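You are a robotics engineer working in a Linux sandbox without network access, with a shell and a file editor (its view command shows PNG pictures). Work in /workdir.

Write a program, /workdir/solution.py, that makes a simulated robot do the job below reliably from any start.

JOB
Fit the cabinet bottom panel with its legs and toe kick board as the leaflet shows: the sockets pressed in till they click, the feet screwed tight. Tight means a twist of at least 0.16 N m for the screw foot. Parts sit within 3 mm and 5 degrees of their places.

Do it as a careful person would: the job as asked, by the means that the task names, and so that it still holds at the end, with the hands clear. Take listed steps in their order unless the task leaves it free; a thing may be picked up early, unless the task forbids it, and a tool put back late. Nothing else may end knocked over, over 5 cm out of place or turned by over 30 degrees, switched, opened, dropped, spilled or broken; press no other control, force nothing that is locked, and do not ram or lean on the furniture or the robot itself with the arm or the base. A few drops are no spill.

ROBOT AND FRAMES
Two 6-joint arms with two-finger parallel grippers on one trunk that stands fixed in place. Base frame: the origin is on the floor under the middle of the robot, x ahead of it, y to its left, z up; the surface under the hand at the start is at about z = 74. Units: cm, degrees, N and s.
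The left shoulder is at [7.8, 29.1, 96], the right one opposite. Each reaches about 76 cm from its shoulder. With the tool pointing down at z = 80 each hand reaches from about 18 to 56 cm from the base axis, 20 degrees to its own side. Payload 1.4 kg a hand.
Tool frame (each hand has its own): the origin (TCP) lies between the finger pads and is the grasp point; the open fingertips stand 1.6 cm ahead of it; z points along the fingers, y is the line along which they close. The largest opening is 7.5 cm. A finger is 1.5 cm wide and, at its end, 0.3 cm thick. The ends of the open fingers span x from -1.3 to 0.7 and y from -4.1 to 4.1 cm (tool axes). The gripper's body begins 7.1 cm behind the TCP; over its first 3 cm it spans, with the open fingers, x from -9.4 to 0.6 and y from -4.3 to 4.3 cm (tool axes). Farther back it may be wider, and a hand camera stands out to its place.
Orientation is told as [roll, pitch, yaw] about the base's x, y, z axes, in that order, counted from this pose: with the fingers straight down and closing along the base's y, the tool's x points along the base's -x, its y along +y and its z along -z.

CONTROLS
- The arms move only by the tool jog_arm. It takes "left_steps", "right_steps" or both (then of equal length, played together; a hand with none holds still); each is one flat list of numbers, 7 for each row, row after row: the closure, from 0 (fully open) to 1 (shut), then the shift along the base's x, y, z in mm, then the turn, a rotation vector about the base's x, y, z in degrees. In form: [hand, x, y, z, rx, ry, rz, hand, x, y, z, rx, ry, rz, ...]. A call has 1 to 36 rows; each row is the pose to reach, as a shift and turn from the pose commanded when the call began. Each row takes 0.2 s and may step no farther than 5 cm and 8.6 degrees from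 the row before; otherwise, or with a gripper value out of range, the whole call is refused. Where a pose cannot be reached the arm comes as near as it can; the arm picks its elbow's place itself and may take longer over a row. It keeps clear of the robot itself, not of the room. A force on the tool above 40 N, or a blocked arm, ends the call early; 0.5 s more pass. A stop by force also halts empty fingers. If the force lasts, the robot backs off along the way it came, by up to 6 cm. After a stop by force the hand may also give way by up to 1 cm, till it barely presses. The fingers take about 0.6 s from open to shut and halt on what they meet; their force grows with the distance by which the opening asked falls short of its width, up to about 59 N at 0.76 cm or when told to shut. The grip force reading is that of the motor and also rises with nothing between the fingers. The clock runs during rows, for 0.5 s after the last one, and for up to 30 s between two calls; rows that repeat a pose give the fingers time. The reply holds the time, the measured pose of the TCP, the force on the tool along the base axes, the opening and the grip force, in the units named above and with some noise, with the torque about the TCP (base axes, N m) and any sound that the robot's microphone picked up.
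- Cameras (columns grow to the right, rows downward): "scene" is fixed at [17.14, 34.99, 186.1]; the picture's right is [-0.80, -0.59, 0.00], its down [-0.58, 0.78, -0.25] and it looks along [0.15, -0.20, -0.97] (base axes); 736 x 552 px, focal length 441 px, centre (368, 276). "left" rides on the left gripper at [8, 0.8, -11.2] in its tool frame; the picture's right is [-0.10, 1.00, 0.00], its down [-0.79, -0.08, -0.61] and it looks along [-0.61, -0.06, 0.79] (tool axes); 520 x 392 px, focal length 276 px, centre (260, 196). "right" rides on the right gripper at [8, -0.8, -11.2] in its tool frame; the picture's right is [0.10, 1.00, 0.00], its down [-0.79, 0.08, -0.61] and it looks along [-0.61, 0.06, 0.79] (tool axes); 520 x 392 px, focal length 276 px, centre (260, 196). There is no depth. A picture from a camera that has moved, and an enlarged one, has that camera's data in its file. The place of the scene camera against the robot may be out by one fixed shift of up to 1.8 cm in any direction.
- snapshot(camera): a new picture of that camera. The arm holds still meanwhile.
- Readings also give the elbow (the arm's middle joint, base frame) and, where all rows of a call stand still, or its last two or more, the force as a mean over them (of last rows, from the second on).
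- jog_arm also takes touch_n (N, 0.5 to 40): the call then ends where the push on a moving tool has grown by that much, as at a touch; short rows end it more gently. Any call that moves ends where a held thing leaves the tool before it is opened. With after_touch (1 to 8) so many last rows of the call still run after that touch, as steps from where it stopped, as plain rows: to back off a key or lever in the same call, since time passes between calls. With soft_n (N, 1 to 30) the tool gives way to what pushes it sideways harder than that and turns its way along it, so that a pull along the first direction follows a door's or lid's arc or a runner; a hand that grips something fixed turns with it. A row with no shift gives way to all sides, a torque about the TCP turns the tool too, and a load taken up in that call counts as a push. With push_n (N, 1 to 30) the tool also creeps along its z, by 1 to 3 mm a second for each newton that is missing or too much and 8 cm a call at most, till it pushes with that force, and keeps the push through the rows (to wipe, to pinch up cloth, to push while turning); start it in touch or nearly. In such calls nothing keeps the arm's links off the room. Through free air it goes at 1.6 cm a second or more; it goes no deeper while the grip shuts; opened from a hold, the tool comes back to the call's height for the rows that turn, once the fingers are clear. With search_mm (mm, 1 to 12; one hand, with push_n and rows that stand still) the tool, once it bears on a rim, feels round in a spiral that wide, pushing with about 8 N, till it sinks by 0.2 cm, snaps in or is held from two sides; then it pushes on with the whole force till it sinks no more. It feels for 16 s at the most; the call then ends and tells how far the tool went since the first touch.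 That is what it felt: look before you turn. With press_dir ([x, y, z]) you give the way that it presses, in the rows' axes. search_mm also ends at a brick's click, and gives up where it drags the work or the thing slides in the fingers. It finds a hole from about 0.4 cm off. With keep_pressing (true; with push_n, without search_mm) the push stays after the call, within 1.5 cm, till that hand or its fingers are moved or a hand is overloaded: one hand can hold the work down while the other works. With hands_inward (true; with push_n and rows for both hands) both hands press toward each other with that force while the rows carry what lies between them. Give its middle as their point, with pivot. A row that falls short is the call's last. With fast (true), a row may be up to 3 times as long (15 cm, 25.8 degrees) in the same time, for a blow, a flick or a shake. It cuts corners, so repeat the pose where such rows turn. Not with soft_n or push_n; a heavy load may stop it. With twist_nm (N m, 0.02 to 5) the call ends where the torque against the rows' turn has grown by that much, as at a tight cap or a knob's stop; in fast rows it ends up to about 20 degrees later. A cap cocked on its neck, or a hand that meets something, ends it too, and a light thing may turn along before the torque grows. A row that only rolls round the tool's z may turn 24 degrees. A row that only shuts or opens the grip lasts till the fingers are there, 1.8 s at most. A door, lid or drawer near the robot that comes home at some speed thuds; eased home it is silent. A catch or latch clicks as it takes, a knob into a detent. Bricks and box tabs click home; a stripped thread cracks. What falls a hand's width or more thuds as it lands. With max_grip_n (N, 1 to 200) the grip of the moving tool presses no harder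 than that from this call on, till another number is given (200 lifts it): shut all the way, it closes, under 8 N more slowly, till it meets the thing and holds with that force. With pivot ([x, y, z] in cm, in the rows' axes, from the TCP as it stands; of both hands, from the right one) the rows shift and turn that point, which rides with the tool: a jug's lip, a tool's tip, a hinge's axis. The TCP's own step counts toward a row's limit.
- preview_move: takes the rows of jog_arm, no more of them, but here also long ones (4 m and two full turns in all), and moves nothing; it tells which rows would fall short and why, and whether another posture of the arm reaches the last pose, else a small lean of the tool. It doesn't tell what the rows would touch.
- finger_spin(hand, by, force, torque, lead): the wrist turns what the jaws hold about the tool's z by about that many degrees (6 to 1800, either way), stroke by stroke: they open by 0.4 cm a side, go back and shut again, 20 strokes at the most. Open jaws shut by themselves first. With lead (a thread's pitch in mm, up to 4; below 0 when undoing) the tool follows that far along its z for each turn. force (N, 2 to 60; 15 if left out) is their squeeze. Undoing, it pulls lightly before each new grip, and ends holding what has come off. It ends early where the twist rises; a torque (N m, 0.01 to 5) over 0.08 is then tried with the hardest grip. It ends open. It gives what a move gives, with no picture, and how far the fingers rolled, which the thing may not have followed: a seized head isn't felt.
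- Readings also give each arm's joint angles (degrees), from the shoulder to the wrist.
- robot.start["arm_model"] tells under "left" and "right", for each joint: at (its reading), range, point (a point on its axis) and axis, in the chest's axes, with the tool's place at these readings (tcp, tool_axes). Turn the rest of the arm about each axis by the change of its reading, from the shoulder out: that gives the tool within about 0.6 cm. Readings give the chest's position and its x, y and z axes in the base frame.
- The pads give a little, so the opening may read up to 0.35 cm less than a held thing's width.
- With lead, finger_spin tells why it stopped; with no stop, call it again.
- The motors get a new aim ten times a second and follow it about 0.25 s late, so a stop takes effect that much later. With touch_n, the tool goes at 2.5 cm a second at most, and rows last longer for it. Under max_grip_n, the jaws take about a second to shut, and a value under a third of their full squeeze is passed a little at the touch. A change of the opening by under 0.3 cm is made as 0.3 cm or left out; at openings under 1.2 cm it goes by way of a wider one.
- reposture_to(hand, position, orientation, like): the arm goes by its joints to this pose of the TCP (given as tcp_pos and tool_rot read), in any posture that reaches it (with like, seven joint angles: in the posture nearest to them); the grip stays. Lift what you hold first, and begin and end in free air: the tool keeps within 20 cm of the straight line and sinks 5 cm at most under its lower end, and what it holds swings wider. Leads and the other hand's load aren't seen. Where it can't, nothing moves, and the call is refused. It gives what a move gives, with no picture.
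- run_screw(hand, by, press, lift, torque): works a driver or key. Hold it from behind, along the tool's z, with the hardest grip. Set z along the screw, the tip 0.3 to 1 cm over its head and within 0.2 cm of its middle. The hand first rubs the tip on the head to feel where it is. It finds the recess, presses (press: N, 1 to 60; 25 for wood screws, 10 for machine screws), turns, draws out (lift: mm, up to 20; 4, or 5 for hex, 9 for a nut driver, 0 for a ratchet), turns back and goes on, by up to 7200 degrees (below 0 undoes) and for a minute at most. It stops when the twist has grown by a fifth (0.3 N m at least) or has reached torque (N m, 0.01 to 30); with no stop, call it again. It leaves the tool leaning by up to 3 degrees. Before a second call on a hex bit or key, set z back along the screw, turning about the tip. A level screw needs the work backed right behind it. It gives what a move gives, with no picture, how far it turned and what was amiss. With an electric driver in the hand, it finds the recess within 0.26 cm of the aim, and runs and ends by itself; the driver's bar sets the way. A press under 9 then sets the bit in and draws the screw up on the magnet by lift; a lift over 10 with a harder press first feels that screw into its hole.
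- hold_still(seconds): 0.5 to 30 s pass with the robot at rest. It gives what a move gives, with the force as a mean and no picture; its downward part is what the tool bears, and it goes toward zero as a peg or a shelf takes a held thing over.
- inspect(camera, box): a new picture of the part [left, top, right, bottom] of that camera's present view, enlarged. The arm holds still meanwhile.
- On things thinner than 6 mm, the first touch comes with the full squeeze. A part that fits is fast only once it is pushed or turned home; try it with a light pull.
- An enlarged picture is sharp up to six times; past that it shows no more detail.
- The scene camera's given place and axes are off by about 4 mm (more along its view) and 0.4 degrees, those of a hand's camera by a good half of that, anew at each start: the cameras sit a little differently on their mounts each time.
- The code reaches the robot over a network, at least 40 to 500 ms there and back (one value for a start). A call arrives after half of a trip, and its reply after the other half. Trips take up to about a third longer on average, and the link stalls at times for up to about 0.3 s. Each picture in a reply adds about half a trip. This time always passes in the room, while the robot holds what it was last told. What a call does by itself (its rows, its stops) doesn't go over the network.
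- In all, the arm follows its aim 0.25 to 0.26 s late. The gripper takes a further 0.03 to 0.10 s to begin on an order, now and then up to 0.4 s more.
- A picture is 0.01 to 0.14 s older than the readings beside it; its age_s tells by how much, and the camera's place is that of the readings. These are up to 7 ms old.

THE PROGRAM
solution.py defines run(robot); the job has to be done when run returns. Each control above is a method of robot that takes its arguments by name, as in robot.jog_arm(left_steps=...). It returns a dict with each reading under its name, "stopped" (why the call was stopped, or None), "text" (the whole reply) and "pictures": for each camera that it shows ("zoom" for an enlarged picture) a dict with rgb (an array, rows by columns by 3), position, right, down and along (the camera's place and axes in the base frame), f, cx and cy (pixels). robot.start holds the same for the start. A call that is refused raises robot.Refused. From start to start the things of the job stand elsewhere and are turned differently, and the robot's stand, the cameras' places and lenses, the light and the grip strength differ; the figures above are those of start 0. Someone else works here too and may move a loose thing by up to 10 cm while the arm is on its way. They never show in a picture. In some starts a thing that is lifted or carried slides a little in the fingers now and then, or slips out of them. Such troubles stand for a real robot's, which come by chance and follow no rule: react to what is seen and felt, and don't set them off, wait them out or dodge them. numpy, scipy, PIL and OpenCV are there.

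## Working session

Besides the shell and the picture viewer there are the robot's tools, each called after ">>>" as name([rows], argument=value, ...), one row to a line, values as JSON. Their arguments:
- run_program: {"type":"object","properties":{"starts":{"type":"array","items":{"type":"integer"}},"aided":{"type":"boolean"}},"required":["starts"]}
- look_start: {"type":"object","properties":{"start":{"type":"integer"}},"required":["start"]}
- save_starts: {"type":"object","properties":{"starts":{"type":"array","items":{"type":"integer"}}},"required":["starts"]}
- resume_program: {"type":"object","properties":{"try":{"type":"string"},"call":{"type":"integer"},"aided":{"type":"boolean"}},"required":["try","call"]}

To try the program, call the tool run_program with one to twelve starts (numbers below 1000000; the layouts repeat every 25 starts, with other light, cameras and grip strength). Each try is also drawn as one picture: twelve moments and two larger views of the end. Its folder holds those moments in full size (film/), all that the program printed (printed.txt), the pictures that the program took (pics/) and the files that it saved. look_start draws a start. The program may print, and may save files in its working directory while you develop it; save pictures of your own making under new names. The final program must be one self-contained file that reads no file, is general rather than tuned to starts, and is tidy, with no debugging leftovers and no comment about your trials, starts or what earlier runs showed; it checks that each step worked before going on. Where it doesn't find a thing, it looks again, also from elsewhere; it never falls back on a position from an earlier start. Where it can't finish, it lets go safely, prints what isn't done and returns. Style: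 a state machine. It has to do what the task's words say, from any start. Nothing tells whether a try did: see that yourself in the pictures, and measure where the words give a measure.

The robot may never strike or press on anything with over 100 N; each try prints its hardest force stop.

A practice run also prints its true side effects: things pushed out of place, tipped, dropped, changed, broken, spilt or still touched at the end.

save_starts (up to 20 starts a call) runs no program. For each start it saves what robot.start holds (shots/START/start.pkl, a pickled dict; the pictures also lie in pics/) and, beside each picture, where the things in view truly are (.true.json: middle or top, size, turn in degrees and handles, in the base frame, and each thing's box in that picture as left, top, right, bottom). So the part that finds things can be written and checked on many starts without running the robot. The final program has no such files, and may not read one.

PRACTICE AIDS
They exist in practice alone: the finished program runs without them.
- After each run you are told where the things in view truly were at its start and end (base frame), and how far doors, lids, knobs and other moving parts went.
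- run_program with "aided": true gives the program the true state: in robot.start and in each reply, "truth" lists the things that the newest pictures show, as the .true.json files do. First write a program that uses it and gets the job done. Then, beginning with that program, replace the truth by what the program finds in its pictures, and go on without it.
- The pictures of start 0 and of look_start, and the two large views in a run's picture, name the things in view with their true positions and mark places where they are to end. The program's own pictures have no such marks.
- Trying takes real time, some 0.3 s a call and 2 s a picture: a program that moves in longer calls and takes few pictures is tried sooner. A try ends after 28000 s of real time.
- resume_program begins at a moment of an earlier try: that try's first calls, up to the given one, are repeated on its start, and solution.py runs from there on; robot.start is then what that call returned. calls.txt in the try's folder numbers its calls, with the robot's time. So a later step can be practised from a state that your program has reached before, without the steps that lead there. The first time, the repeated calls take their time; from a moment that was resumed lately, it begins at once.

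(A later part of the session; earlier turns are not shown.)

```bash
cd /workdir && cat src/68_grip.py src/25_parts.py src/00_head.py
```

```text
# ---------------------------------------------------------------- working with a held part

# How a part goes in: how high over its seat it meets the rim, below which height it is in, the force that takes it
# that far, the headings in which it can be dipped in, from where to where it is slid then, and its leading point.
Entry = namedtuple('Entry', 'touch inside force headings slide tip', defaults=(range(0, 360, 30), (-0.35, 0.9), (0, 0, 0)))
ENTRIES = {'socket': Entry(0.9, 0.72, 11), 'leg': Entry(1.6, 1.1, 5, range(45, 360, 90)),
           'clip': Entry(6.0, 5.4, 3, slide=(0.35, -0.9)), 'foot': Entry(1.6, 1.43, 5, slide=(-0.5, 0.9)),
           'board': Entry(1.45, 0.9, 5, [-90], (-0.4, 0.8), (0, PIN_Y, 2.75))}
DIP = 9.0
FINE_LEG = Shape('black', LEG.solids, 0.1)


def grips_something(arm, hold):
    return -0.45 < arm.width - hold.width < 0.25


def without_spin(frame, former):
    """The pose with the turn about its own axis that it had before."""
    return frame @ turn('z', -rotvec(former[:3, :3].T @ frame[:3, :3])[2])


def read_tenon(view, frame, hidden):
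    """A standing leg's pose, turned as its square tenon shows."""
    frame, _ = best_match(view, LEG, [frame], 1.5, hidden)
    frame = fit(view, LEG, frame, [1, 1, 0.2, 2, 2, 8], hidden).frame
    return max((fit(view, FINE_LEG, frame @ turn('z', angle), [0.2, 0.2, 0.2, 1, 1, 20], hidden, 0.25, frame[:3, :3])
                for angle in range(0, 90, 15)), key=lambda result: result.support)


class Grip:
    """A part in a hand, and the pose to which it is being worked."""

    def __init__(self, move, part):
        self.arm, self.hold, self.part, self.goal = move.arm, move.hold, part, move.target
        self.entry, self.arm.weight = ENTRIES[part.kind.name], part.kind.weight
        planned, self.tip, self.phase = inv(move.grip), pose(self.entry.tip), 0
        self.held = shifted(planned, step_between(planned, inv(self.arm.tool) @ part.frame)[:3] * [1, 0, 1])

    @property
    def frame(self):
        return self.arm.tool @ self.held

    @property
    def offset(self):
        """Shift and turn from the goal to the part, at its leading point."""
        return step_between(self.goal @ self.tip, self.frame @ self.tip)

    @property
    def load(self):
        return apply(self.held, self.part.kind.shape.points[::8])

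    def tool_at(self, offset):
        return nudged(self.goal @ self.tip, offset) @ inv(self.held @ self.tip)

    def tool_for(self, height=0.0):
        return self.tool_at(np.r_[height * UP, 0, 0, 0])

    def check(self):
        if not grips_something(self.arm, self.hold):
            raise Setback(f'the {self.part.kind.name} is not in the fingers')

    def refit(self, view, world):
        """Takes from the hand's picture how the part lies in the fingers."""
        tool, kind, guess = self.arm.tool, self.part.kind, self.frame
        hidden = world.hiding(view, kind.shape, guess, self.part)
        if kind is BOARDS:
            axes, spreads, lead = guess[:3, :3], ([0.01, 0.1, 0.01, 0.2, 0.05, 0.5], [0.01, 0.1, 1, 0.3, 8, 0.5]), 0.25
        else:
            axes, spreads, lead = tool[:3, :3], ([0.4, 0.2, 0.4, 1.5, 4, 4], [1, 0.3, 1, 3, 15, 10]), 0.05
        tight, loose = (fit(view, kind.shape, guess, spread, hidden, reach, axes) for spread, reach in zip(spreads, (0.5, 1.3)))
        found = loose if loose.support > tight.support + lead else tight
        if found.support > 0.3:
            self.held = inv(tool) @ (found.frame if kind.period else without_spin(found.frame, guess))
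        debug('  inhand', step_between(guess, self.frame), 'tight %.2f %.2f %.2f' % tight[2:], 'loose %.2f' % loose.support, step_between(guess, loose.frame) if kind is BOARDS else '')
        keep('hand', view, [(kind.shape, self.frame)], hidden)

    def aim(self, offset, force):
        tool = self.tool_at(np.asarray(offset, float))
        return self.arm.aim_for(tool, -force * UP, (tool @ self.held @ self.tip)[:3, 3])

    def work(self, offsets, forces):
        """Takes the part through these offsets from the goal while it is pressed down with these forces."""
        self.arm.play([self.aim(offset, force) for offset, force in zip(offsets, forces)], joint_step=3.5)
        debug('  work ->', self.offset, 'F %.1f' % self.arm.pressing(), self.arm.width)
        self.check()

    def press(self, height, force, rows=4, place=None):
        """Brings the part upright to a height over the goal and presses it down there; returns the height reached."""
        offset = np.r_[self.offset[:2] if place is None else place, height, 0, 0, 0]
        self.arm.play(list(np.linspace(self.arm.aim, self.aim(offset, force), rows + 1)[1:]))
        debug('  press %.2f %.0f ->' % (height, force), self.offset, 'F %.1f' % self.arm.pressing(), self.arm.width)
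        self.check()
        return self.offset[2]

    def feel_rim(self, way):
        """Rests the part on the rim beside the hole, and takes the goal's height from that; False if it sinks."""
        entry, place = self.entry, 0.6 * np.sign(self.entry.slide[0]) * way[:2]
        self.work([np.r_[place, entry.touch + up, 0, 0, 0] for up in (0.5, 0.5, 0.3, 0, 0, 0, 0)],
                  np.array([0, 0, 0, 0.1, 0.4, 0.7, 1]) * entry.force)
        error = self.offset - np.r_[place, entry.touch, 0, 0, 0]
        if error[2] < -0.7:
            return False
        self.goal = shifted(self.goal, error[2] * UP)
        if self.part.kind is BOARDS:
            self.goal = nudged(self.goal, np.r_[0, 0, 0, way * (way @ error[3:])])
        return True

    def dips(self, obstacles):
        """The directions in which the arm has the reach and the room to dip the part, the best first."""
        arm, ways = self.arm, (self.goal[:3, :3] @ rot_about('z', list(self.entry.headings)))[:, :, 0]
        tools = np.array([self.tool_at(np.r_[self.entry.touch * UP, DIP * np.cross(UP, way)]) for way in ways])
        gaps = clearance(*robot_points(arm.side, tools, self.hold.width), obstacles.supports + obstacles.others)
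        outward = ways @ unit(arm.tool[:3, 0] * [-1, -1, 0])
        costs = 4 * ramp(joint_margin(arm.joints_near(tools)), 28, 8) + 4 * ramp(gaps, 0.4, -0.4) - 0.6 * abs(outward) - 0.2 * outward
        debug('  dips', costs)
        return ways[np.argsort(costs)[:(costs < costs.min() + 1.5).sum()]]

    def spiral(self, radii, forces, yaw, count):
        """Rubs the part over the rim in a spiral, from the first radius and force to the second, and ends in the middle."""
        angle, height = np.radians(50) * np.arange(count) + self.phase, self.entry.touch - 0.05
        reach = np.linspace(*radii, count)
        rocking = 0.2 if self.part.kind is BOARDS else 1.0
        offsets = np.c_[reach * np.cos(angle), reach * np.sin(angle), np.full(count, height),
                        rocking * np.cos(0.6 * angle), np.sin(0.6 * angle), yaw * np.sin(0.77 * angle)]
        self.phase += 2
        self.work([offsets[0], *offsets, *[[0, 0, height, 0, 0, 0]] * 2], [0, *np.linspace(*forces, count), *[forces[1]] * 2])

    def tilt_in(self, way, yaw):
        """Dips the part's low edge past the rim, slides it up against the far side and rights it there."""
        lean, (start, end) = DIP * np.cross(UP, way), self.entry.slide
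        marks = [(start, 0.5, 0, 0, 0), (start, 0.5, 1, 0, 0), (start, 0, 1, 0, 1.5), (end / 3, -0.1, 1, yaw, 1.5),
                 (end, -0.1, 1, -yaw, 1.5), (0.8 * end, -0.1, 0.5, yaw, 2.5), (0.55 * end, -0.1, 0, -yaw, 3), (0.1 * end, -0.1, -0.15, 0, 3)]
        marks = np.array([np.r_[along * way + (self.entry.touch + up) * UP, tilt * lean + spin * UP, force]
                          for along, up, tilt, spin, force in marks])
        rows = np.concatenate([marks[:1]] + [np.linspace(a, b, 4)[1:] for a, b in zip(marks, marks[1:])])
        self.work(rows[:, :6], rows[:, 6])

    def let_go(self):
        self.arm.weight = 0.0
        self.press(self.offset[2], 0)
        self.part.frame = self.frame
        self.arm.work_fingers(self.hold.width + self.hold.play)
        self.arm.line(backed_off(self.arm.tool))


FRONT_X, REAR_X, LEG_Y, PEG_X, EYE_X, PIN_Y = -4.8, 7.0, 10.5, 1.8, 3.5, 1.9
STATIONS = [(x, y) for x in (REAR_X, FRONT_X) for y in (LEG_Y, -LEG_Y)]

PANEL = Shape('white', [Solid(rectangle(22, 30), -0.01, 0, holes=[
    Solid(outline, -0.01, 0) for outline in [np.array([[-9.42, 0], [-6.85, -1.8], [-6.85, 1.8]])]
    + [circle(0.54, x, y + peg, 12) for x, y in STATIONS for peg in (-PEG_X, PEG_X)]])], 0.6)
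SOCKET = Shape('black', [Solid(rectangle(5.6, 4.4, corner=0.8), 1.0, 1.8),
                         Solid(circle(1.95), 1.8, 3.6, holes=[Solid(rectangle(1.9, 1.9), 1.9, 3.6)])]
               + [Solid(circle(0.5, x, sides=16), 0.1, 1.0) for x in (-PEG_X, PEG_X)])
LEG = Shape('black', [Solid(rectangle(1.5, 1.5), 0, 0.15, rectangle(1.78, 1.78)), Solid(rectangle(1.78, 1.78), 0.15, 1.6),
                      Solid(circle(1.5), 1.6, 7.6, holes=[Solid(circle(0.92, sides=24), 5.0, 7.6)])])
CLIP = Shape('orange', [Solid(circle(2.0), 0, 1.6, holes=[Solid(circle(1.55), 0, 1.6)]),
                        Solid(circle(0.9, EYE_X, sides=24), 0, 1.6, holes=[Solid(circle(0.45, EYE_X, sides=16), 0, 1.6)]),
                        Solid(rectangle(0.8, 0.8, 2.3), 0, 1.6)])
FOOT = Shape('grey', [Solid(circle(0.87, sides=16), 0, 1.85), Solid(circle(2.3), 1.85, 3.17),
                      Solid(circle(2.3), 3.17, 3.3, circle(2.16))])
BOARD = Shape('brown', [Solid(rectangle(30, 1.2), 0, 9.6)], 0.35)


def fingertips(width):
    """The ends of both fingers in the tool frame."""
    return Shape('black', [Solid(rectangle(3.7, 0.95, -1.25, side * (width / 2 + 0.475)), -2.0, 1.5,
                                 rectangle(1.1, 0.3, 0.05, side * (width / 2 + 0.15))) for side in (1, -1)])


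def gripper_body(width):
    """The roots of the fingers and the rails in the tool frame."""
    roots = [Solid(rectangle(10, 2.5, -4.4, side * (width / 2 + 1.25)), -5.1, -2.0,
                   rectangle(3.8, 1.0, -1.3, side * (width / 2 + 0.5))) for side in (1, -1)]
    return Shape('black', roots + [Solid(rectangle(10, width + 5, -4.4), -6.8, -5.1),
                                   Solid(rectangle(10, 8.8, -4.4), -11, -6.3)], 5)


SOCKET_HOLDER = Shape('pink', [Solid(rectangle(15, 16.5), 0, 1.8, holes=[
    Solid(circle(0.55, x, y + peg, 12), 0.8, 1.8) for x in (-4, 4) for y in (-4.25, 4.25) for peg in (-PEG_X, PEG_X)])], 0.6)
LEG_HOLDER = Shape('pink', [Solid(rectangle(29, 15), 0, 1.8, holes=[
    Solid(outline, 0.2, 1.8) for y in (-4, 4) for outline in (
        circle(0.95, -11.7, y, 16), circle(0.95, -3.9, y, 16), rectangle(1.9, 1.9, 3.6, y), rectangle(1.9, 1.9, 10.6, y))])], 0.6)
LUMP = Shape('wood', [Solid(circle(7.5, sides=12), 0, 2.4)], 5)
BRACKETS = Shape('black', [Solid(rectangle(1.5, 2.1, x, 1.65), 4.3, 5.4) for x in (-LEG_Y, LEG_Y)])
PINS = Shape('white', [Solid(circle(0.4, x, PIN_Y, 12), 2.8, 4.3) for x in (-LEG_Y, LEG_Y)])
SLAB = Shape('white', [Solid(rectangle(22.2, 30, -0.1), -1.8, 0)], 5)
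LEAFLET = Shape('white', [Solid(rectangle(0.3, 42), 0, 29.7)], 1)
STAND = Shape('black', [Solid(rectangle(24.4, 86, 4), 80, 89.5), Solid(circle(4, -2, sides=8), 89.5, 190)]
              + [Solid(circle(5.5, 6, y, 8), 89.5, 100) for y in (-30, 30)], 20)
UNSEEN = Shape('white', [Solid(rectangle(200, 200, 70), -2, 9), Solid(rectangle(100, 200, 71), 0, 26)], 50)

# A way to hold a part: the width between the pads, the point of the pads that lies on its axis, how high that is
# at the least, how low the fingertips may reach, what it costs, the headings that fit (None: any), where along
# the part's x, and how much wider the fingers open for it.
Hold = namedtuple('Hold', 'width pad height floor cost headings along play', defaults=(None, 0, 1.8))
DEEP_PAD, MID_PAD, TIP_PAD, VERY_TIPS, PAST_TIPS = (-1.0, -1.0), (-0.5, 0.1), (-0.15, 0.9), (0, 1.35), (0, 1.95)
# A kind of thing: how many there are, the turn after which it looks the same, the leans at which it can rest,
# what shows of it in a holder and how deep it sinks there, how high over its seat it arrives, its weight,
# its holds, and those that are only for tight spots.
Kind = namedtuple('Kind', 'name shape count period leans sunk depth rise weight holds spare_holds',
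                  defaults=([('x', 0)], None, 0, 0, 0, [], []))
SOCKETS = Kind('socket', SOCKET, 4, 180, [('x', 0), ('x', 30), ('x', 98), ('y', 115), ('x', 180)],
               Shape('black', SOCKET.solids[:2]), 1.0, 2.2, 0.35,
               [Hold(3.9, TIP_PAD, 2.6, 2.0, 0), Hold(4.4, TIP_PAD, 1.4, -9, 1.5, (0, 180))],
               [Hold(3.9, TIP_PAD, 3.0, 2.0, 1), Hold(3.9, VERY_TIPS, 3.1, 2.0, 5)])
LEGS = Kind('leg', LEG, 4, 0, [('x', 0), ('x', 90), ('x', 180)], Shape('black', LEG.solids[2:]), 1.6, 2.8, 0.45,
            [Hold(3.0, MID_PAD, 4.4, 0, 0), Hold(3.0, MID_PAD, 6.0, 0, 0.4),
             Hold(3.0, TIP_PAD, 4.2, 0, 0.6), Hold(3.0, TIP_PAD, 6.2, 0, 0.9)],
            [Hold(3.0, TIP_PAD, 2.5, 0, 2), Hold(3.0, TIP_PAD, 6.9, 0, 2), Hold(3.0, PAST_TIPS, 4.5, 0, 2)])
CLIPS = Kind('clip', CLIP, 2, 360, [('x', 0), ('x', 90)], None, 0, 7.2, 0.1, [Hold(4.0, TIP_PAD, 0.8, 0.2, 0)],
             [Hold(1.8, TIP_PAD, 0.8, 0.2, 4, along=EYE_X)])
FEET = Kind('foot', FOOT, 4, 0, [('x', 0), ('x', 52), ('x', 90), ('x', 180)], Shape('grey', FOOT.solids[1:]), 1.6, 2.8, 0.3,
            [Hold(4.7, MID_PAD, 2.55, -9, 0), Hold(4.7, TIP_PAD, 2.55, 1.8, 0.2)],
            [Hold(4.7, TIP_PAD, 2.9, -9, 1), Hold(4.7, VERY_TIPS, 2.9, -9, 5)])
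BOARDS = Kind('board', BOARD, 1, 180, rise=3.0, weight=2.6,
              holds=[Hold(1.2, DEEP_PAD, 8.4, 0, abs(along) / 2, (0, 180), along) for along in (0, -2.5, 2.5)],
              spare_holds=[Hold(1.2, DEEP_PAD, 8.4, 0, 4, (0, 180), along) for along in (-6, 6)])
HOLDERS = [Kind('leg holder', LEG_HOLDER, 1, 180), Kind('socket holder', SOCKET_HOLDER, 1, 180)]
ASSEMBLY = Shape('black', [Solid(circle(2.4, x, y, 12), 0, 10.4) for x, y in STATIONS], 5)
"""Fits the cabinet bottom panel with its sockets, legs, clips, feet and toe kick board.

Units: cm, degrees, N.  Poses are 4 x 4 matrices in the base frame.
"""
import itertools
from collections import namedtuple
from enum import Enum

import cv2
import numpy as np
from scipy.ndimage import map_coordinates
from scipy.optimize import least_squares
from scipy.spatial import ConvexHull
from scipy.spatial.transform import Rotation

TABLE_Z = 74.0
PANEL_Z = TABLE_Z + 1.8
UP = np.array([0.0, 0.0, 1.0])
```

```bash
cd /workdir && cat src/40_arm.py; cat dev/mock.py
```

```text
# ---------------------------------------------------------------- the arms

FINGERS_DOWN = np.diag([-1.0, 1.0, -1.0])
JOINT_LOW = np.array([-148, -88, 18, -88, 2, -118.0])
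JOINT_HIGH = np.array([173, 118, 175, 88, 178, 118.0])
JOINT_POINTS = np.array([[0, 0, 0], [2, 0, 0], [2, 0, 26.4], [26.5, 0, 32.4], [26.5, 0, 25], [26.5, 0, 25]])
STIFFNESS = np.radians([80, 80, 80, 10, 10, 10])        # N m per degree
DEAD_BAND = 0.28                                        # degrees that friction holds a joint off its aim
FULL_OPENING = 7.5
# What the readings miss: joint offsets, give of the links (degrees per N m), place of the base, camera mount.
ERROR_MEAN = np.r_[np.zeros(6), 0.07, 0.07, 0.07, 0.55, 0.7, 0.6, np.zeros(12)]
ERROR_SPREAD = np.r_[[2.0] * 6, 0.01, 0.1, 0.1, 0.3, 0.3, 0.01, [1.5] * 3, 0.2, 0.2, 0.6, [0.04] * 3, [0.25] * 3]


class Setback(Exception):
    """A step did not go as planned."""


def tool_axes(heading, tilt=0):
    """Fingers down, then swung out by tilt toward the heading."""
    return rot_about('z', heading) @ rot_about('y', -np.asarray(tilt)) @ FINGERS_DOWN


def shoulder(side):
    return np.array([6.0, 30.0 * side, 96.0])


def joints_for(side, tools):
    """The six joint angles that bring the tool to each pose; out of reach the elbow is straight."""
    wrist = (tools @ [-4.4, 0, -16.63, 1])[..., :3] - shoulder(side)
    ahead, fingers = unit(wrist * [1, 1, 0]), tools[..., :3, 2]
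    across = np.cross(UP, ahead)
    pitch = np.arctan2((fingers * ahead).sum(-1), fingers[..., 2]) % (2 * np.pi)
    out, up = (wrist * ahead).sum(-1) - 2 - 7.4 * np.sin(pitch), wrist[..., 2] - 7.4 * np.cos(pitch)
    upper, fore, reach = 26.4, np.hypot(24.5, 6), np.hypot(out, up)
    raised = np.arccos(np.clip((upper ** 2 + reach ** 2 - fore ** 2) / (2 * upper * reach), -1, 1))
    bent = np.arccos(np.clip((upper ** 2 + fore ** 2 - reach ** 2) / (2 * upper * fore), -1, 1))
    lift, elbow = np.pi / 2 - np.arctan2(up, out) - raised, np.pi - bent + np.arctan2(6, 24.5)
    hinge = np.cross(np.sin(pitch)[..., None] * ahead + np.cos(pitch)[..., None] * UP, across)
    back = -tools[..., :3, 0]
    roll = np.arctan2(-(np.cross(hinge, back) * fingers).sum(-1), (hinge * back).sum(-1))
    swing = np.arcsin(np.clip((fingers * across).sum(-1), -1, 1))
    return np.degrees(np.stack([-side * np.arctan2(wrist[..., 1], wrist[..., 0]), lift, elbow,
                                pitch - lift - elbow, np.pi / 2 + side * swing, side * roll], -1))


def joint_margin(joints):
    return np.minimum(joints - JOINT_LOW, JOINT_HIGH - joints).min(-1)


def linkage(side, joints):
    """The tool's pose, and a point and the direction of each joint's axis."""
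    axes = np.array([[0, 0, -side], [0, 1, 0], [0, 1, 0], [0, 1, 0], [side, 0, 0], [0, 0, side]], float)
    frame, points, directions = pose(shoulder(side)), [], []
    for point, axis, turned in zip(JOINT_POINTS, axes, rot(axes * (joints - [0, 0, 90, 90, 90, 0])[:, None])):
        points.append(apply(frame, point))
        directions.append(frame[:3, :3] @ axis)
        frame = frame @ pose(point - turned @ point, turned)
    return frame @ pose([22.1, 0, 8.37], FINGERS_DOWN), np.array(points), np.array(directions)


def jacobian(side, joints, point):
    """Joint torques (N m) for each unit of force (N) at a point and of torque."""
    _, points, directions = linkage(side, joints)
    return np.c_[np.cross(directions, point - points) / 100, directions]


def weight_torques(side, joints):
    tool, points, directions = linkage(side, joints)
    links = [((points[1] + points[2]) / 2, 1.2, 1), ((points[2] + points[3]) / 2, 0.9, 2),
             (points[4], 0.4, 3), (apply(tool, [-4, 0, -10]), 0.7, 5)]
    return sum((np.cross(middle - points, -0.0981 * mass * UP) * directions).sum(1) * (np.arange(6) <= last)
               for middle, mass, last in links)


def true_tool(side, joints, errors, load=0.0):
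    """Where the tool really is at these joint readings, while the joints bear down with load (N m)."""
    bent = joints + errors[:6] + errors[6:12] * (weight_torques(side, joints) - load)
    return nudged(np.eye(4), errors[12:18]) @ linkage(side, bent)[0]


class Arm:
    """One arm with its gripper and camera: knows its true pose and moves it."""

    def __init__(self, robot, name):
        self.robot, self.name, self.side = robot, name, 1 if name == 'left' else -1
        self.errors, self.mount, self.white = ERROR_MEAN.copy(), np.eye(4), None
        self.closure, self.weight, self.parked, self.aim_known, self.heard = 0.0, 0.0, False, False, ''
        self.take(robot.start)
        self.aim = self.ordered = self.joints

    def take(self, reply):
        axes = Rotation.from_euler('xyz', reply[self.name + '_tool_rot'], degrees=True).as_matrix() @ FINGERS_DOWN
        self.reading = pose(reply[self.name + '_tcp_pos'], axes)
        self.joints = joints_for(self.side, self.reading)
        self.width, self.twist = reply[self.name + '_grip_width'], reply[self.name + '_wrist_torque'][2]
        self.heard += str(reply.get('heard') or '')
        if reply.get('stopped'):
            self.aim, self.ordered, self.aim_known = self.joints, self.joints, False

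    @property
    def load(self):
        """The torques with which the joints press on something, beyond their friction."""
        lag = self.aim - self.joints
        return STIFFNESS * (lag - np.clip(lag, -DEAD_BAND, DEAD_BAND))

    @property
    def tool(self):
        return true_tool(self.side, self.joints, self.errors, self.load)

    @property
    def lagging(self):
        lag = step_between(self.reading, linkage(self.side, self.aim)[0])
        return norm(lag[:3]) > 1.3 or norm(lag[3:]) > 3

    def pressing(self):
        """The force with which the tool presses down."""
        slopes = jacobian(self.side, self.joints, self.reading[:3, 3])
        return -np.linalg.lstsq(slopes[:, :3], self.load, rcond=None)[0][2]

    def joints_near(self, tools):
        """The joint readings for tool poses, but for the give of the links."""
        return joints_for(self.side, inv(nudged(np.eye(4), self.errors[12:18])) @ tools) - self.errors[:6]

    def joints_at(self, tool):
        """The joint readings at which the tool really has this pose."""
        joints = self.joints_near(tool)
        return joints - self.errors[6:12] * weight_torques(self.side, joints)

    def aim_for(self, tool, force, point):
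        """The joint aims at which the tool has this pose while it presses with a force at a point."""
        joints = self.joints_at(tool)
        torques = jacobian(self.side, joints + self.errors[:6], point)[:, :3] @ force
        return joints + torques * (1 / STIFFNESS + self.errors[6:12])

    def order_for(self, aim):
        """The joint angles to ask for, so that the weight in the hand brings the arm down to this aim."""
        return aim + self.weight * jacobian(self.side, aim, linkage(self.side, aim)[0][:3, 3])[:, 2] / STIFFNESS

    def strides(self, path):
        """For each step along a path of joint angles: the tool's shift, its swing, and the turn of lift or elbow."""
        poses = [linkage(self.side, joints)[0] for joints in path]
        steps = np.array([step_between(a, b) for a, b in zip(poses, poses[1:])])
        return np.c_[norm(steps[:, :3]), norm(steps[:, 3:]), abs(np.diff(path, axis=0))[:, 1:3].max(1)]

    def play(self, aims, joint_step=90.0, **options):
        """Runs through joint aims, a row or more each; returns why it was stopped, if it was."""
        self.parked = False
        widest, done = 25 if options.get('fast') else 8.5, 0
        orders = [self.ordered, *map(self.order_for, aims)]
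        counts = (self.strides(orders) / [0.54 * widest, 0.96 * widest, joint_step]).max(1).astype(int) + 1
        aims, orders = (np.concatenate([path[:1]] + [np.linspace(a, b, n + 1)[1:] for a, b, n in zip(path, path[1:], counts)])
                        for path in ([self.aim, *aims], orders))
        poses = [linkage(self.side, order)[0] for order in orders]
        while done < len(poses) - 1:
            rows = [np.zeros(6)]
            for tool in poses[done + 1:done + 37]:
                row = step_between(poses[done], tool)
                if len(rows) > 1 and (norm(row[3:]) > 170 or norm(row[3:] - rows[-1][3:]) > widest):
                    break
                rows.append(row)
            steps = [float(x) for row in rows[1:] for x in (self.closure, *10 * row[:3], *row[3:])]
            reply = self.robot.jog_arm(**{self.name + '_steps': steps}, **options)
            done += len(rows) - 1
            self.aim, self.ordered = aims[done], orders[done]
            self.take(reply)
            if reply['stopped']:
                return reply['stopped']
        return None

    def paced(self, path, shift, swing):
        """Rows of at most this shift and swing along a path of joint aims from the present one, eased at both ends."""
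        path = np.array([self.aim, *path])
        fine = np.concatenate([np.linspace(a, b, int(abs(b - a).max() / 4) + 2)[1:] for a, b in zip(path, path[1:])])
        fine = np.r_[path[:1], fine]
        length = np.r_[0, np.cumsum((self.strides(fine) / [shift, swing, 1.7 * shift]).max(1) + 1e-6)]
        for count in itertools.count(1):
            row = np.arange(count)
            strides = np.minimum(1, np.minimum(1.8 * (row + 1), 0.3 * (count - row) ** 2) / shift)
            if strides.sum() >= length[-1]:
                marks = np.cumsum(strides) / strides.sum() * length[-1]
                return list(np.stack([np.interp(marks, length, column) for column in fine.T], -1))

    def follow(self, path, shift=4.0, swing=7.5):
        """Moves through free air along joint readings, the last of them landed with friction allowed for."""
        before = path[max(len(path) - 3, 0)] if len(path) > 1 else self.joints
        last = path[-1] + np.clip(path[-1] - before, -0.6 * DEAD_BAND, 0.6 * DEAD_BAND)
        stopped = self.play(self.paced([*path[:-1], last], shift, swing), **({'fast': True} if swing > 8 else {}))
        if stopped:
            raise Setback(f'the {self.name} arm was stopped: {stopped}')

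    def line(self, *tools):
        """Moves the tool along straight lines."""
        path = []
        for start, end in zip([self.tool, *tools], tools):
            step = step_between(start, end)
            count = int(max(norm(step[:3]) / 2, norm(step[3:]) / 10)) + 1
            path += [self.joints_at(nudged(start, step * (k + 1) / count)) for k in range(count)]
        self.follow(path, 2.0)

    def reposture(self, joints):
        """Goes straight to these joint readings, which also makes the aim known again."""
        order = self.order_for(joints)
        tool = linkage(self.side, order)[0]
        angles = Rotation.from_matrix(tool[:3, :3] @ FINGERS_DOWN).as_euler('xyz', degrees=True)
        reply = self.robot.reposture_to(hand=self.name, position=tool[:3, 3].tolist(), orientation=angles.tolist(),
                                        like=np.insert(joints, 2, 0).tolist())
        self.aim, self.ordered, self.aim_known = joints, order, True
        self.take(reply)

    def settle(self):
        """After a stop the robot's aim is only roughly known; this sets it anew."""
        if not self.aim_known:
            self.reposture(self.aim)

    @property
    def parking(self):
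        return pose([8, 55 * self.side, 100], tool_axes(85 * self.side))

    def open_to(self, width):
        """Sets the opening for the next move."""
        self.closure = float(np.clip(1 - width / FULL_OPENING, 0, 1))

    def work_fingers(self, width):
        self.open_to(width)
        self.play([self.aim] * 2)

    def view_of(self, picture):
        """A picture of the hand's camera with its true pose, and the gripper marked as hiding things."""
        tool = self.tool
        view = View(picture, self.white, tool @ nudged(np.eye(4), self.errors[18:]) @ self.mount @ inv(self.reading))
        grow = int(0.2 * view.pixels_per_cm(tool[:3, 3]))
        view.hidden = (view.mask([(fingertips(self.width), tool)], grow // 2 + 1)
                       | view.mask([(gripper_body(self.width), tool)], grow * 2))
        return view

    def mark_in(self, view):
        """Marks what this arm hides in the view of another camera."""
        joints = apply(nudged(np.eye(4), self.errors[12:18]), linkage(self.side, self.joints + self.errors[:6])[1])
        links = np.linspace(joints[1:4], joints[2:5], 10).reshape(-1, 3)
        hand, radii = hand_points(self.width)
        for point, radius in zip(np.r_[links, apply(self.tool, hand)], np.r_[np.full(len(links), 6.5), radii + 1.2]):
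            cv2.circle(view.hidden, view.project(point).astype(int).tolist(), int(radius * view.pixels_per_cm(point)), 1, -1)

    def look(self):
        return self.view_of(self.robot.snapshot(camera=self.name)['pictures'][self.name])

    def zoom(self, view, point, span):
        """An enlarged picture about span (cm) high round a point of the present view."""
        return self.view_of(self.robot.inspect(camera=self.name, box=view.box(point, span))['pictures']['zoom'])
# kinematic mock: mock.py STASH SEED FAILRATE
exec(open('dev/lib.py').read())
rng=np.random.default_rng(int(sys.argv[2])); RATE=float(sys.argv[3]); LOG=[]
def bad(k=1): return rng.random()<RATE*k
def debug(*a): LOG.append(' '.join(map(str,a)))
class Mock:
    class Refused(Exception): pass
    def __init__(s):
        s.T={n:linkage(sd,joints_for(sd,pose([8,55*sd,100],tool_axes(85*sd))))[0] for n,sd in(('left',1),('right',-1))}; s.w={'left':7.5,'right':7.5}; s.start=s.reply(); s.snap=False; s.tw=0.1
    def reply(s,**k):
        d=dict(stopped=None,**k)
        for n,T in s.T.items():
            d[n+'_tcp_pos']=T[:3,3]; d[n+'_tool_rot']=Rotation.from_matrix(T[:3,:3]@FINGERS_DOWN).as_euler('xyz',degrees=True); d[n+'_grip_width']=s.w[n]; d[n+'_wrist_torque']=[0,0,getattr(s,'tw',0)]
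        return d
    def jog_arm(s,**k):
        n='left' if 'left_steps' in k else 'right'; R=np.array(k[n+'_steps']).reshape(-1,7); assert len(R)<=36
        lim=3 if k.get('fast') else 1; prev=np.zeros(7)
        for r in R:
            assert norm(r[1:4]-prev[1:4])<=50*lim and norm(rotvec(rot(r[4:])@rot(prev[4:]).T))<=8.6*lim,(r,prev); prev=r
        s.T[n]=nudged(s.T[n],np.r_[R[-1,1:4]/10,R[-1,4:]]); w=7.5*(1-R[-1,0])
        if R[-1,0]==1: w=(0 if bad(.1) else s.w[n] if s.w[n]<.1 else (FEET.holds[0] if J.part in J.world.fitted.values() else J.move.hold).width-.1)
        s.w[n]=w; d=s.reply(heard='snap' if s.snap else None); s.snap=False
        if bad(.05): d['stopped']='mock stop'
        if k.get('twist_nm') and rng.random()<.3: d['stopped']='twist'; s.tw=.5
        elif R[-1,0]<1: s.tw=.1
        return d
    def reposture_to(s,hand,position,orientation,like):
        s.T[hand]=pose(position,Rotation.from_euler('xyz',orientation,degrees=True).as_matrix()@FINGERS_DOWN); return s.reply()
    def pic(s,camera):
        C=pose([17,35,186],np.array([[-.8,-.59,0],[-.58,.78,-.25],[.15,-.2,-.97]]).T) if camera=='scene' else s.T[camera]@camera_in_tool(1 if camera=='left' else -1)
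        h,w,f=(552,736,441) if camera=='scene' else (392,520,276)
        return dict(rgb=np.full((h,w,3),128,'uint8'),position=C[:3,3],right=C[:3,0],down=C[:3,1],along=C[:3,2],f=f,cx=w/2,cy=h/2)
    def snapshot(s,camera): return s.reply(pictures={camera:s.pic(camera)})
    def inspect(s,camera,box): return s.reply(pictures={'zoom':s.pic(camera)})
M=Mock()
def fit(view,shape,frame,spread,hidden=None,reach=.5,axes=None,expected=None):
    if bad(.5): return Fit(frame,np.eye(6),.1,1,.1)
    return Fit(nudged(frame,rng.normal(size=6)*np.minimum(spread,1)*(.03+bad()*.5)),100*np.eye(6),.9,1,.9)
def match(view,shape,frame,reach,hidden): return (.1 if bad(.5) else .9),np.zeros(2)
_aim=Arm.aim_for
def aim_for(self,tool,force,point):
    if force[2]<-20 and not bad(2): M.snap=True
    return _aim(self,shifted(tool,UP*.6*(force[2]<-1.9 and bad())),force*0,point)
Arm.aim_for=aim_for; Arm.order_for=lambda s,a:a
LOST=[]; _lose=Job.lose
def lose(self,part,view=None):
    if part in self.world.loose: LOST.append(part)
    return _lose(self,part,view)
Job.lose=lose
def update(self,views):
    while LOST and not bad():
        p=LOST.pop(); self.loose.append(Part(p.kind,HOME[p.kind.name].pop(0) if p.frame[2,3]>77 and HOME[p.kind.name] else p.frame))
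World.update=update
J=revive(M,sys.argv[1]); J.scene.look()
HOME={k.name:[p.frame for p in J.world.parts(k)] for k in ALL_KINDS.values()}
for a in J.arms: M.T[a.name]=linkage(a.side,a.aim)[0]; a.take(M.reply())
import traceback,collections
try: J.run(State.CHOOSE)
except Exception: print('\n'.join(LOG[-8:])); traceback.print_exc()
print(dict(collections.Counter(l.split()[1] for l in LOG if l.startswith('=='))),J.setbacks)
open('tmp/mock.log','w').write('\n'.join(LOG))
```

```bash
cd /workdir && cat src/65_world.py
```

```text
# ---------------------------------------------------------------- what lies on the table

CELL = 0.4


class Part:
    """A thing that has been found."""

    def __init__(self, kind, frame, sunk=False):
        self.kind, self.frame, self.sunk = kind, frame, sunk
        self.examined, self.read_from, self.handy, self.seated = False, [], False, False
        self.set_downs, self.failures, self.shunned = 0, 0, []

    @property
    def shape(self):
        return self.kind.sunk if self.sunk else self.kind.shape

    @property
    def middle(self):
        return apply(self.frame, self.kind.shape.middle)

    @property
    def must_stand(self):
        """A leg's tenon can only be read while it stands."""
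        return self.kind is LEGS and lean_of(self.frame) > 20

    @property
    def things(self):
        return [(shape, self.frame) for shape in ([BOARD, BRACKETS, PINS] if self.kind is BOARDS else [self.shape])]


def seen_share(view, shape, frame, hidden):
    points = apply(frame, shape.points[::3])
    points = points[view.shows(points, 1) & ((points - view.eye) @ view.frame[:3, 2] > 5)]
    return (sample(hidden, view.project(points)) == 0).sum() / len(shape.points[::3])


class World:
    """The panel, the loose parts round it and those fitted to it."""

    def __init__(self, panel):
        self.panel, self.loose, self.fitted, self.lumps = panel, [], {}, []
        self.fixtures = [(STAND, np.eye(4)), (UNSEEN, panel)]
        self.grid = np.stack(np.meshgrid(np.arange(-32, 48, CELL), np.arange(-76, 76, CELL), [-1.8], indexing='ij'), -1)[:, :, 0]
        self.grid = self.grid + panel[:3, 3]
        self.table = np.ones(self.grid.shape[:2], np.uint8)

    def place_panel(self, frame):
        """The fitted parts go where the panel goes."""
        frame = upright(frame, PANEL_Z)
        for part in self.fitted.values():
            part.frame = frame @ inv(self.panel) @ part.frame
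        self.panel = frame

    def parts(self, kind):
        return [part for part in self.loose if part.kind is kind]

    def missing(self, kind):
        return kind.count - sum(part.kind is kind for part in [*self.loose, *self.fitted.values()])

    def supports(self):
        return [(SLAB, self.panel)] + [thing for kind in HOLDERS for part in self.parts(kind) for thing in part.things]

    def things(self, but=None):
        return [thing for part in [*self.loose, *self.fitted.values()] if part is not but and part.kind.holds
                for thing in part.things]

    def obstacles(self, but=None):
        return Obstacles(self.supports(), self.fixtures + self.things(but))

    def hiding(self, view, shape, frame, but=None):
        """The pixels in which other things hide this one or can be taken for it."""
        points = apply(frame, shape.points[::7])
        reach = norm(points - view.eye) - 0.6
        things = [(other, at) for other, at in self.things(but) + self.supports() if other is not shape or but is None]
        things = [(other, at) for other, at in things + [thing for thing in self.fixtures if thing[0] is LEAFLET]
                  if (other.colour == shape.colour and other is not SLAB)
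                  or other.blocks(apply(inv(at), view.eye), apply(inv(at), points), reach).any()]
        return view.mask(things)

    def evidence(self, views, shape, frame, but=None):
        """How well the views show the shape at this pose, and how much of it they could show."""
        scores, weights = [0], [1e-3]
        for view in views:
            if seen_share(view, shape, frame, view.hidden) > 0.25:
                hidden = self.hiding(view, shape, frame, but)
                scores.append(match(view, shape, frame, 0.7, hidden)[0])
                weights.append(ramp(seen_share(view, shape, frame, hidden), 0.25, 0.9) * ramp(view.pixels_per_cm(frame[:3, 3]), 0, 7))
        return np.average(scores, weights=weights), sum(weights)

    def plan(self, views, colour, height, things=()):
        """For each cell of the table, the colour that the views show at a height over it, and whether any does."""
        grid, total, count = self.grid + height * UP, 0, 0
        for view in views:
            pixels = view.project(grid)
            seen = view.shows(grid, 2) & (sample(view.mask(things), pixels) == 0) & ((grid - view.eye) @ view.frame[:3, 2] > 5)
            total, count = total + seen * sample(view.colour(colour), pixels), count + seen
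        return (total / (count + 0.1)).astype(np.float32), (count > 0).astype(np.float32)

    def find_table(self, views):
        """The rectangle round the panel that is mostly wood."""
        wood, seen = self.plan(views, 'wood', 0)
        gain = np.where(norm(self.grid - self.panel[:3, 3]) < 18, 0.5, seen * (wood - 0.6))
        sums = np.cumsum(np.median(gain[35:130], 0))
        columns = slice(sums[:len(sums) // 2].argmin() + 4, sums.argmax() - 3)
        sums = np.cumsum(np.median(gain[:, columns], 1))
        self.table[:] = 0
        self.table[sums[:len(sums) // 2].argmin() + 3:, columns] = 1

    def find_leaflet(self, view):
        """The leaflet leans behind the panel; it takes the place of the room that was kept clear so far."""
        guess = self.panel @ pose([25, 0, -0.9], rot_about('y', 31))
        guess, _ = best_match(view, LEAFLET, turned(LEAFLET, guess, range(-16, 17, 4)), 10, view.hidden)
        found = max((fit(view, LEAFLET, frame, [2, 2, 0.1, 0.2, 0.3, 4], reach=1.5) for back in (0, 1.5, 3)
                     for frame in turned(LEAFLET, shifted(guess, [back, 0, 0]), (-6, 0, 6))), key=lambda result: result.support)
        self.fixtures = [(STAND, np.eye(4)), (LEAFLET, found.frame)]
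        return found

    def candidates(self, views, kind):
        """The places where a thing of this kind may lie, with its heading if it is a long one; the likeliest first."""
        large = kind.shape.size.max() > 10
        things = [thing for thing in self.things() + self.supports() if thing[0].colour == kind.shape.colour
                  or (thing[0] is BOARD and not large)] + self.fixtures[1:]
        colour, seen = self.plan(views, kind.shape.colour, min(kind.shape.size[2], 6) * (1 if large else 0.6), things)
        headings, scores = range(0, 180, 4) if large else [0], []
        for heading in headings:
            outline = rectangle(*kind.shape.size[:2]) if large else circle(2.0)
            corners = (outline @ rot_about('z', heading)[:2, :2].T / CELL)[:, ::-1]
            half = int(abs(corners).max()) + 6
            inside = cv2.fillConvexPoly(np.zeros((2 * half + 1,) * 2, np.float32), np.int32((corners + half) * 16), 1, shift=4)
            around = cv2.dilate(inside, np.ones((11, 11), np.uint8)) - inside
            inner, outer = (cv2.filter2D(colour, -1, kernel) / (0.8 * cv2.filter2D(seen, -1, kernel) + 0.2 * kernel.sum())
                            for kernel in (inside, around))
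            scores.append(inner - 0.6 * outer)
        score, heading = np.max(scores, 0) * self.table, np.argmax(scores, 0)
        peaks = np.argwhere((score == cv2.dilate(score, np.ones((9, 9), np.uint8))) & (score > 0.15))
        return [(self.grid[tuple(at)], headings[heading[tuple(at)]]) for at in sorted(peaks, key=lambda at: -score[tuple(at)])]

    def rests(self, kind, place, heading):
        """The ways in which a thing may rest at a place: each a list of poses, and whether it is sunk in a holder."""
        if kind.shape.size.max() > 10:
            yield [kind.shape.resting(rot_about('z', heading + angle), place) for angle in range(-6, 7, 2)], False
            return
        under = [(shape, abs(apply(inv(frame), place))[:2] - shape.size[:2] / 2) for shape, frame in self.supports()]
        heights = {1.8 for _, gap in under if gap.max() < 1} | ({0} if all(gap.max() > -2 for _, gap in under) else set())
        for axis, lean in kind.leans:
            headings = np.arange(0, 360 if lean % 180 else kind.period or 1, 15)
            levels = [(height, False) for height in heights]
            if lean == 0 and kind.sunk and any(shape is not SLAB and gap.max() < 0 for shape, gap in under):
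                levels.insert(0, (1.8 - kind.depth, True))
            for height, sunk in levels:
                yield [kind.shape.resting(axes, place + height * UP) for axes in rot_about('z', headings) @ rot_about(axis, lean)], sunk

    def identify(self, views, kind, place, heading=0, but=None):
        """The thing of this kind near a place, and how sure that is."""
        best = None, 0
        for frames, sunk in self.rests(kind, place, heading):
            shape = kind.sunk if sunk else kind.shape
            shares = [seen_share(view, shape, frames[0], view.hidden) for view in views]
            masks = {view: self.hiding(view, shape, frames[0], but) for view, share in zip(views, shares) if share > 0.25}
            for view in sorted(masks, key=lambda view: -seen_share(view, shape, frames[0], masks[view]) ** 3 * view.pixels_per_cm(place))[:2]:
                guess, score = best_match(view, shape, frames, 2.5, masks[view])
                if score > 0.3:
                    found = fit(view, shape, guess, ON_TABLE, masks[view])
                    score, weight = self.evidence(views, shape, found.frame, but)
                    sure = (0.7 * score + 0.3 * found.support) * ramp(weight, -1, 0.6) - 0.04 * (lean_of(found.frame) > 10)
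                    if sure > best[1] + 0.02:
                        best = Part(kind, found.frame, sunk), sure
            if best[1] > 0.85:
                break
        return best

    def facing(self, views, board):
        """The board's pose with its brackets on the side where they show, and how plain that is."""
        frames, scores = [board.frame @ turn('z', angle) for angle in (0, 180)], [0, 0]
        for side, solid in itertools.product((0, 1), BRACKETS.solids):
            score, weight = self.evidence(views, Shape('black', [solid]), frames[side], board)
            scores[side] += (score - 0.3) * weight
        debug('facing', np.array(scores))
        return frames[int(np.argmax(scores))], np.ptp(scores)

    def update(self, views):
        """Forgets the loose things that the views show to be gone, and looks for all that are missing."""
        for part in list(self.loose):
            score, weight = self.evidence(views, part.shape, part.frame, part)
            if score < 0.3 and weight > 0.7:
                debug('gone', part.kind.name, part.middle, score, weight)
                self.loose.remove(part)
        for kinds in ([BOARDS], HOLDERS[:1], HOLDERS[1:], [CLIPS], [FEET], [SOCKETS, LEGS]):
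            found = [self.identify(views, kind, *place) for kind in kinds if self.missing(kind)
                     for place in self.candidates(views, kind)[:2 * self.missing(kind) + 2 + 4 * (len(kinds) > 1 and bool(kind.holds))]]
            for part, sure in sorted(found, key=lambda result: -result[1]):
                if part: debug('   cand', part.kind.name, part.middle, '%.2f lean %.0f' % (sure, lean_of(part.frame)), part.sunk)
                if sure > 0.5 and self.missing(part.kind) and all(
                        norm(part.middle - other.middle) > 2.8 for other in [*self.loose, *self.fitted.values()] if other.kind.holds and part.kind.holds):
                    self.loose.append(part)
                    if part.kind is BOARDS:
                        part.frame = self.facing(views, part)[0]

    def seats(self, kind, station):
        """The poses in which a part sits right at a station."""
        x, y = STATIONS[station]
        place, headings = {'socket': ([x, y, -1], (90, -90)), 'leg': ([x, y, 1], range(0, 360, 90)),
                           'clip': ([x, y, 2.6], [180]), 'foot': ([x, y, 7], range(0, 360, 30)),
                           'board': ([x - EYE_X - PIN_Y, 0, 0], [-90])}[kind.name]
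        return self.panel @ pose(place, rot_about('z', headings))

    def on_table(self, points):
        cells = np.clip((points - self.grid[0, 0])[..., :2] / CELL, 0, np.array(self.table.shape) - 1).astype(int)
        return self.table[cells[..., 0], cells[..., 1]].all(-1)

    def stops(self, part, lasting=False):
        """Poses in which a part can rest for a while, near the middle; lasting: not on or behind the panel."""
        shape, long, lean = part.kind.shape, part.kind is BOARDS, lean_of(part.frame)
        places = apply(self.panel, [[x, y, -1.8] for x in np.arange(-15.5, 8 if lasting else 21, 2.5) for y in np.arange(-45, 46, 2.5)])
        frames = pose(places[:, None], rot_about('z', np.arange(0, 180, 15) if long else [0])).reshape(-1, 4, 4)
        radius = norm((shape.corners - shape.middle)[:, :2 if lean < 20 else 3]).max()
        sole = np.c_[np.linspace(-16, 16, 13), np.zeros((13, 2))] if long else np.c_[circle(radius, sides=8), np.zeros(8)]
        points = apply(frames, sole)
        level = (clearance(points + UP, 0, self.supports() + self.lumps) > 1.2) & self.on_table(points)
        for support, frame in self.supports():
            if long != (support is SLAB) and (long or not lasting):
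                inside = (abs(apply(inv(frame) @ frames, sole / 2)[..., :2]) < (support.size[:2] / 2 - 0.5 if long else 6)).all((1, 2))
                frames[inside, 2, 3] += 1.8
                level |= inside
        frames = frames[level & (clearance(points + UP, 0, self.lumps) > 0)]
        body = np.concatenate([sole + height * UP for height in np.linspace(1, shape.size[2], 3)])
        room = clearance(apply(frames, body), 2, self.obstacles(part).others)
        frames = frames[room > 0]
        costs, chosen = norm(frames[:, :2, 3] - self.panel[:2, 3] * [0.9, 0.6]) / 8 - room[room > 0], []
        while len(chosen) < (36 if long else 8) and np.isfinite(costs).any():
            chosen.append(frames[costs.argmin()])
            costs[norm(frames[:, :3, 3] - chosen[-1][:3, 3]) + 25 * norm(frames[:, :3, 0] - chosen[-1][:3, 0]) < (14 if long else 9)] = np.inf
        leans = [np.eye(3)] + [part.frame[:3, :3]] * bool(20 < lean < 150) + [rot_about('x', 90)] * bool(lean > 110)
        return [shape.resting(frame[:3, :3] @ rot_about('z', angle) @ axes, frame[:3, 3])
                for frame in chosen for axes in leans for angle in range(0, 360, 180 if long else 30)]

    def slides(self, part):
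        """Poses close by, with room all round, to which a part on the table can be dragged."""
        frames = np.array([shifted(part.frame, [*shift, 0]) for reach in (1.5, 2.5, 4) for shift in circle(reach, sides=12)])
        points = apply(frames, part.kind.shape.points[::3])
        free = clearance(points, 0, self.supports() + self.obstacles(part).others) > 0.8
        return [] if part.sunk else list(frames[free & self.on_table(points)])

    def best_move(self, arms, parts, seats, held=None, direct=True):
        """The part that is best fitted next, and its next carry; None where there is no way."""
        for effort in range(3):
            moves = [(part, choose_move(arms, part, seats, self.stops(part) if effort else [], self.obstacles(part),
                                        direct and not part.must_stand, self.slides(part) if effort > 1 else None, held))
                     for part in parts]
            best = min(((part, move) for part, move in moves if move), key=lambda pair: pair[1].cost, default=None)
            if best and best[1].cost < (REGRIP_COST + 3, 22, np.inf)[effort]:
                break
        return best

    def aside(self, arms, part, obstacles, held=None):
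        """A carry that takes a part to a handier place, or None."""
        stops = [stop for stop in self.stops(part, lasting=True) if norm(stop[:2, 3] - part.frame[:2, 3]) > 8]
        for slides in (None, []) if stops else ():
            move = choose_move(arms, part, stops, [], obstacles, slides=slides, held=held)
            if move:
                return move._replace(final=False)
        return None

    def endangered(self, arms, part):
        """Whether the legs, once they stand on the panel, will keep the hands from a part."""
        if part.kind is SOCKETS or apply(inv(self.panel), part.middle)[0] < 5:
            return False
        free = self.aside(arms, part, Obstacles(self.supports(), self.fixtures + [(ASSEMBLY, self.panel)]))
        return not free or free.cost > 5
```

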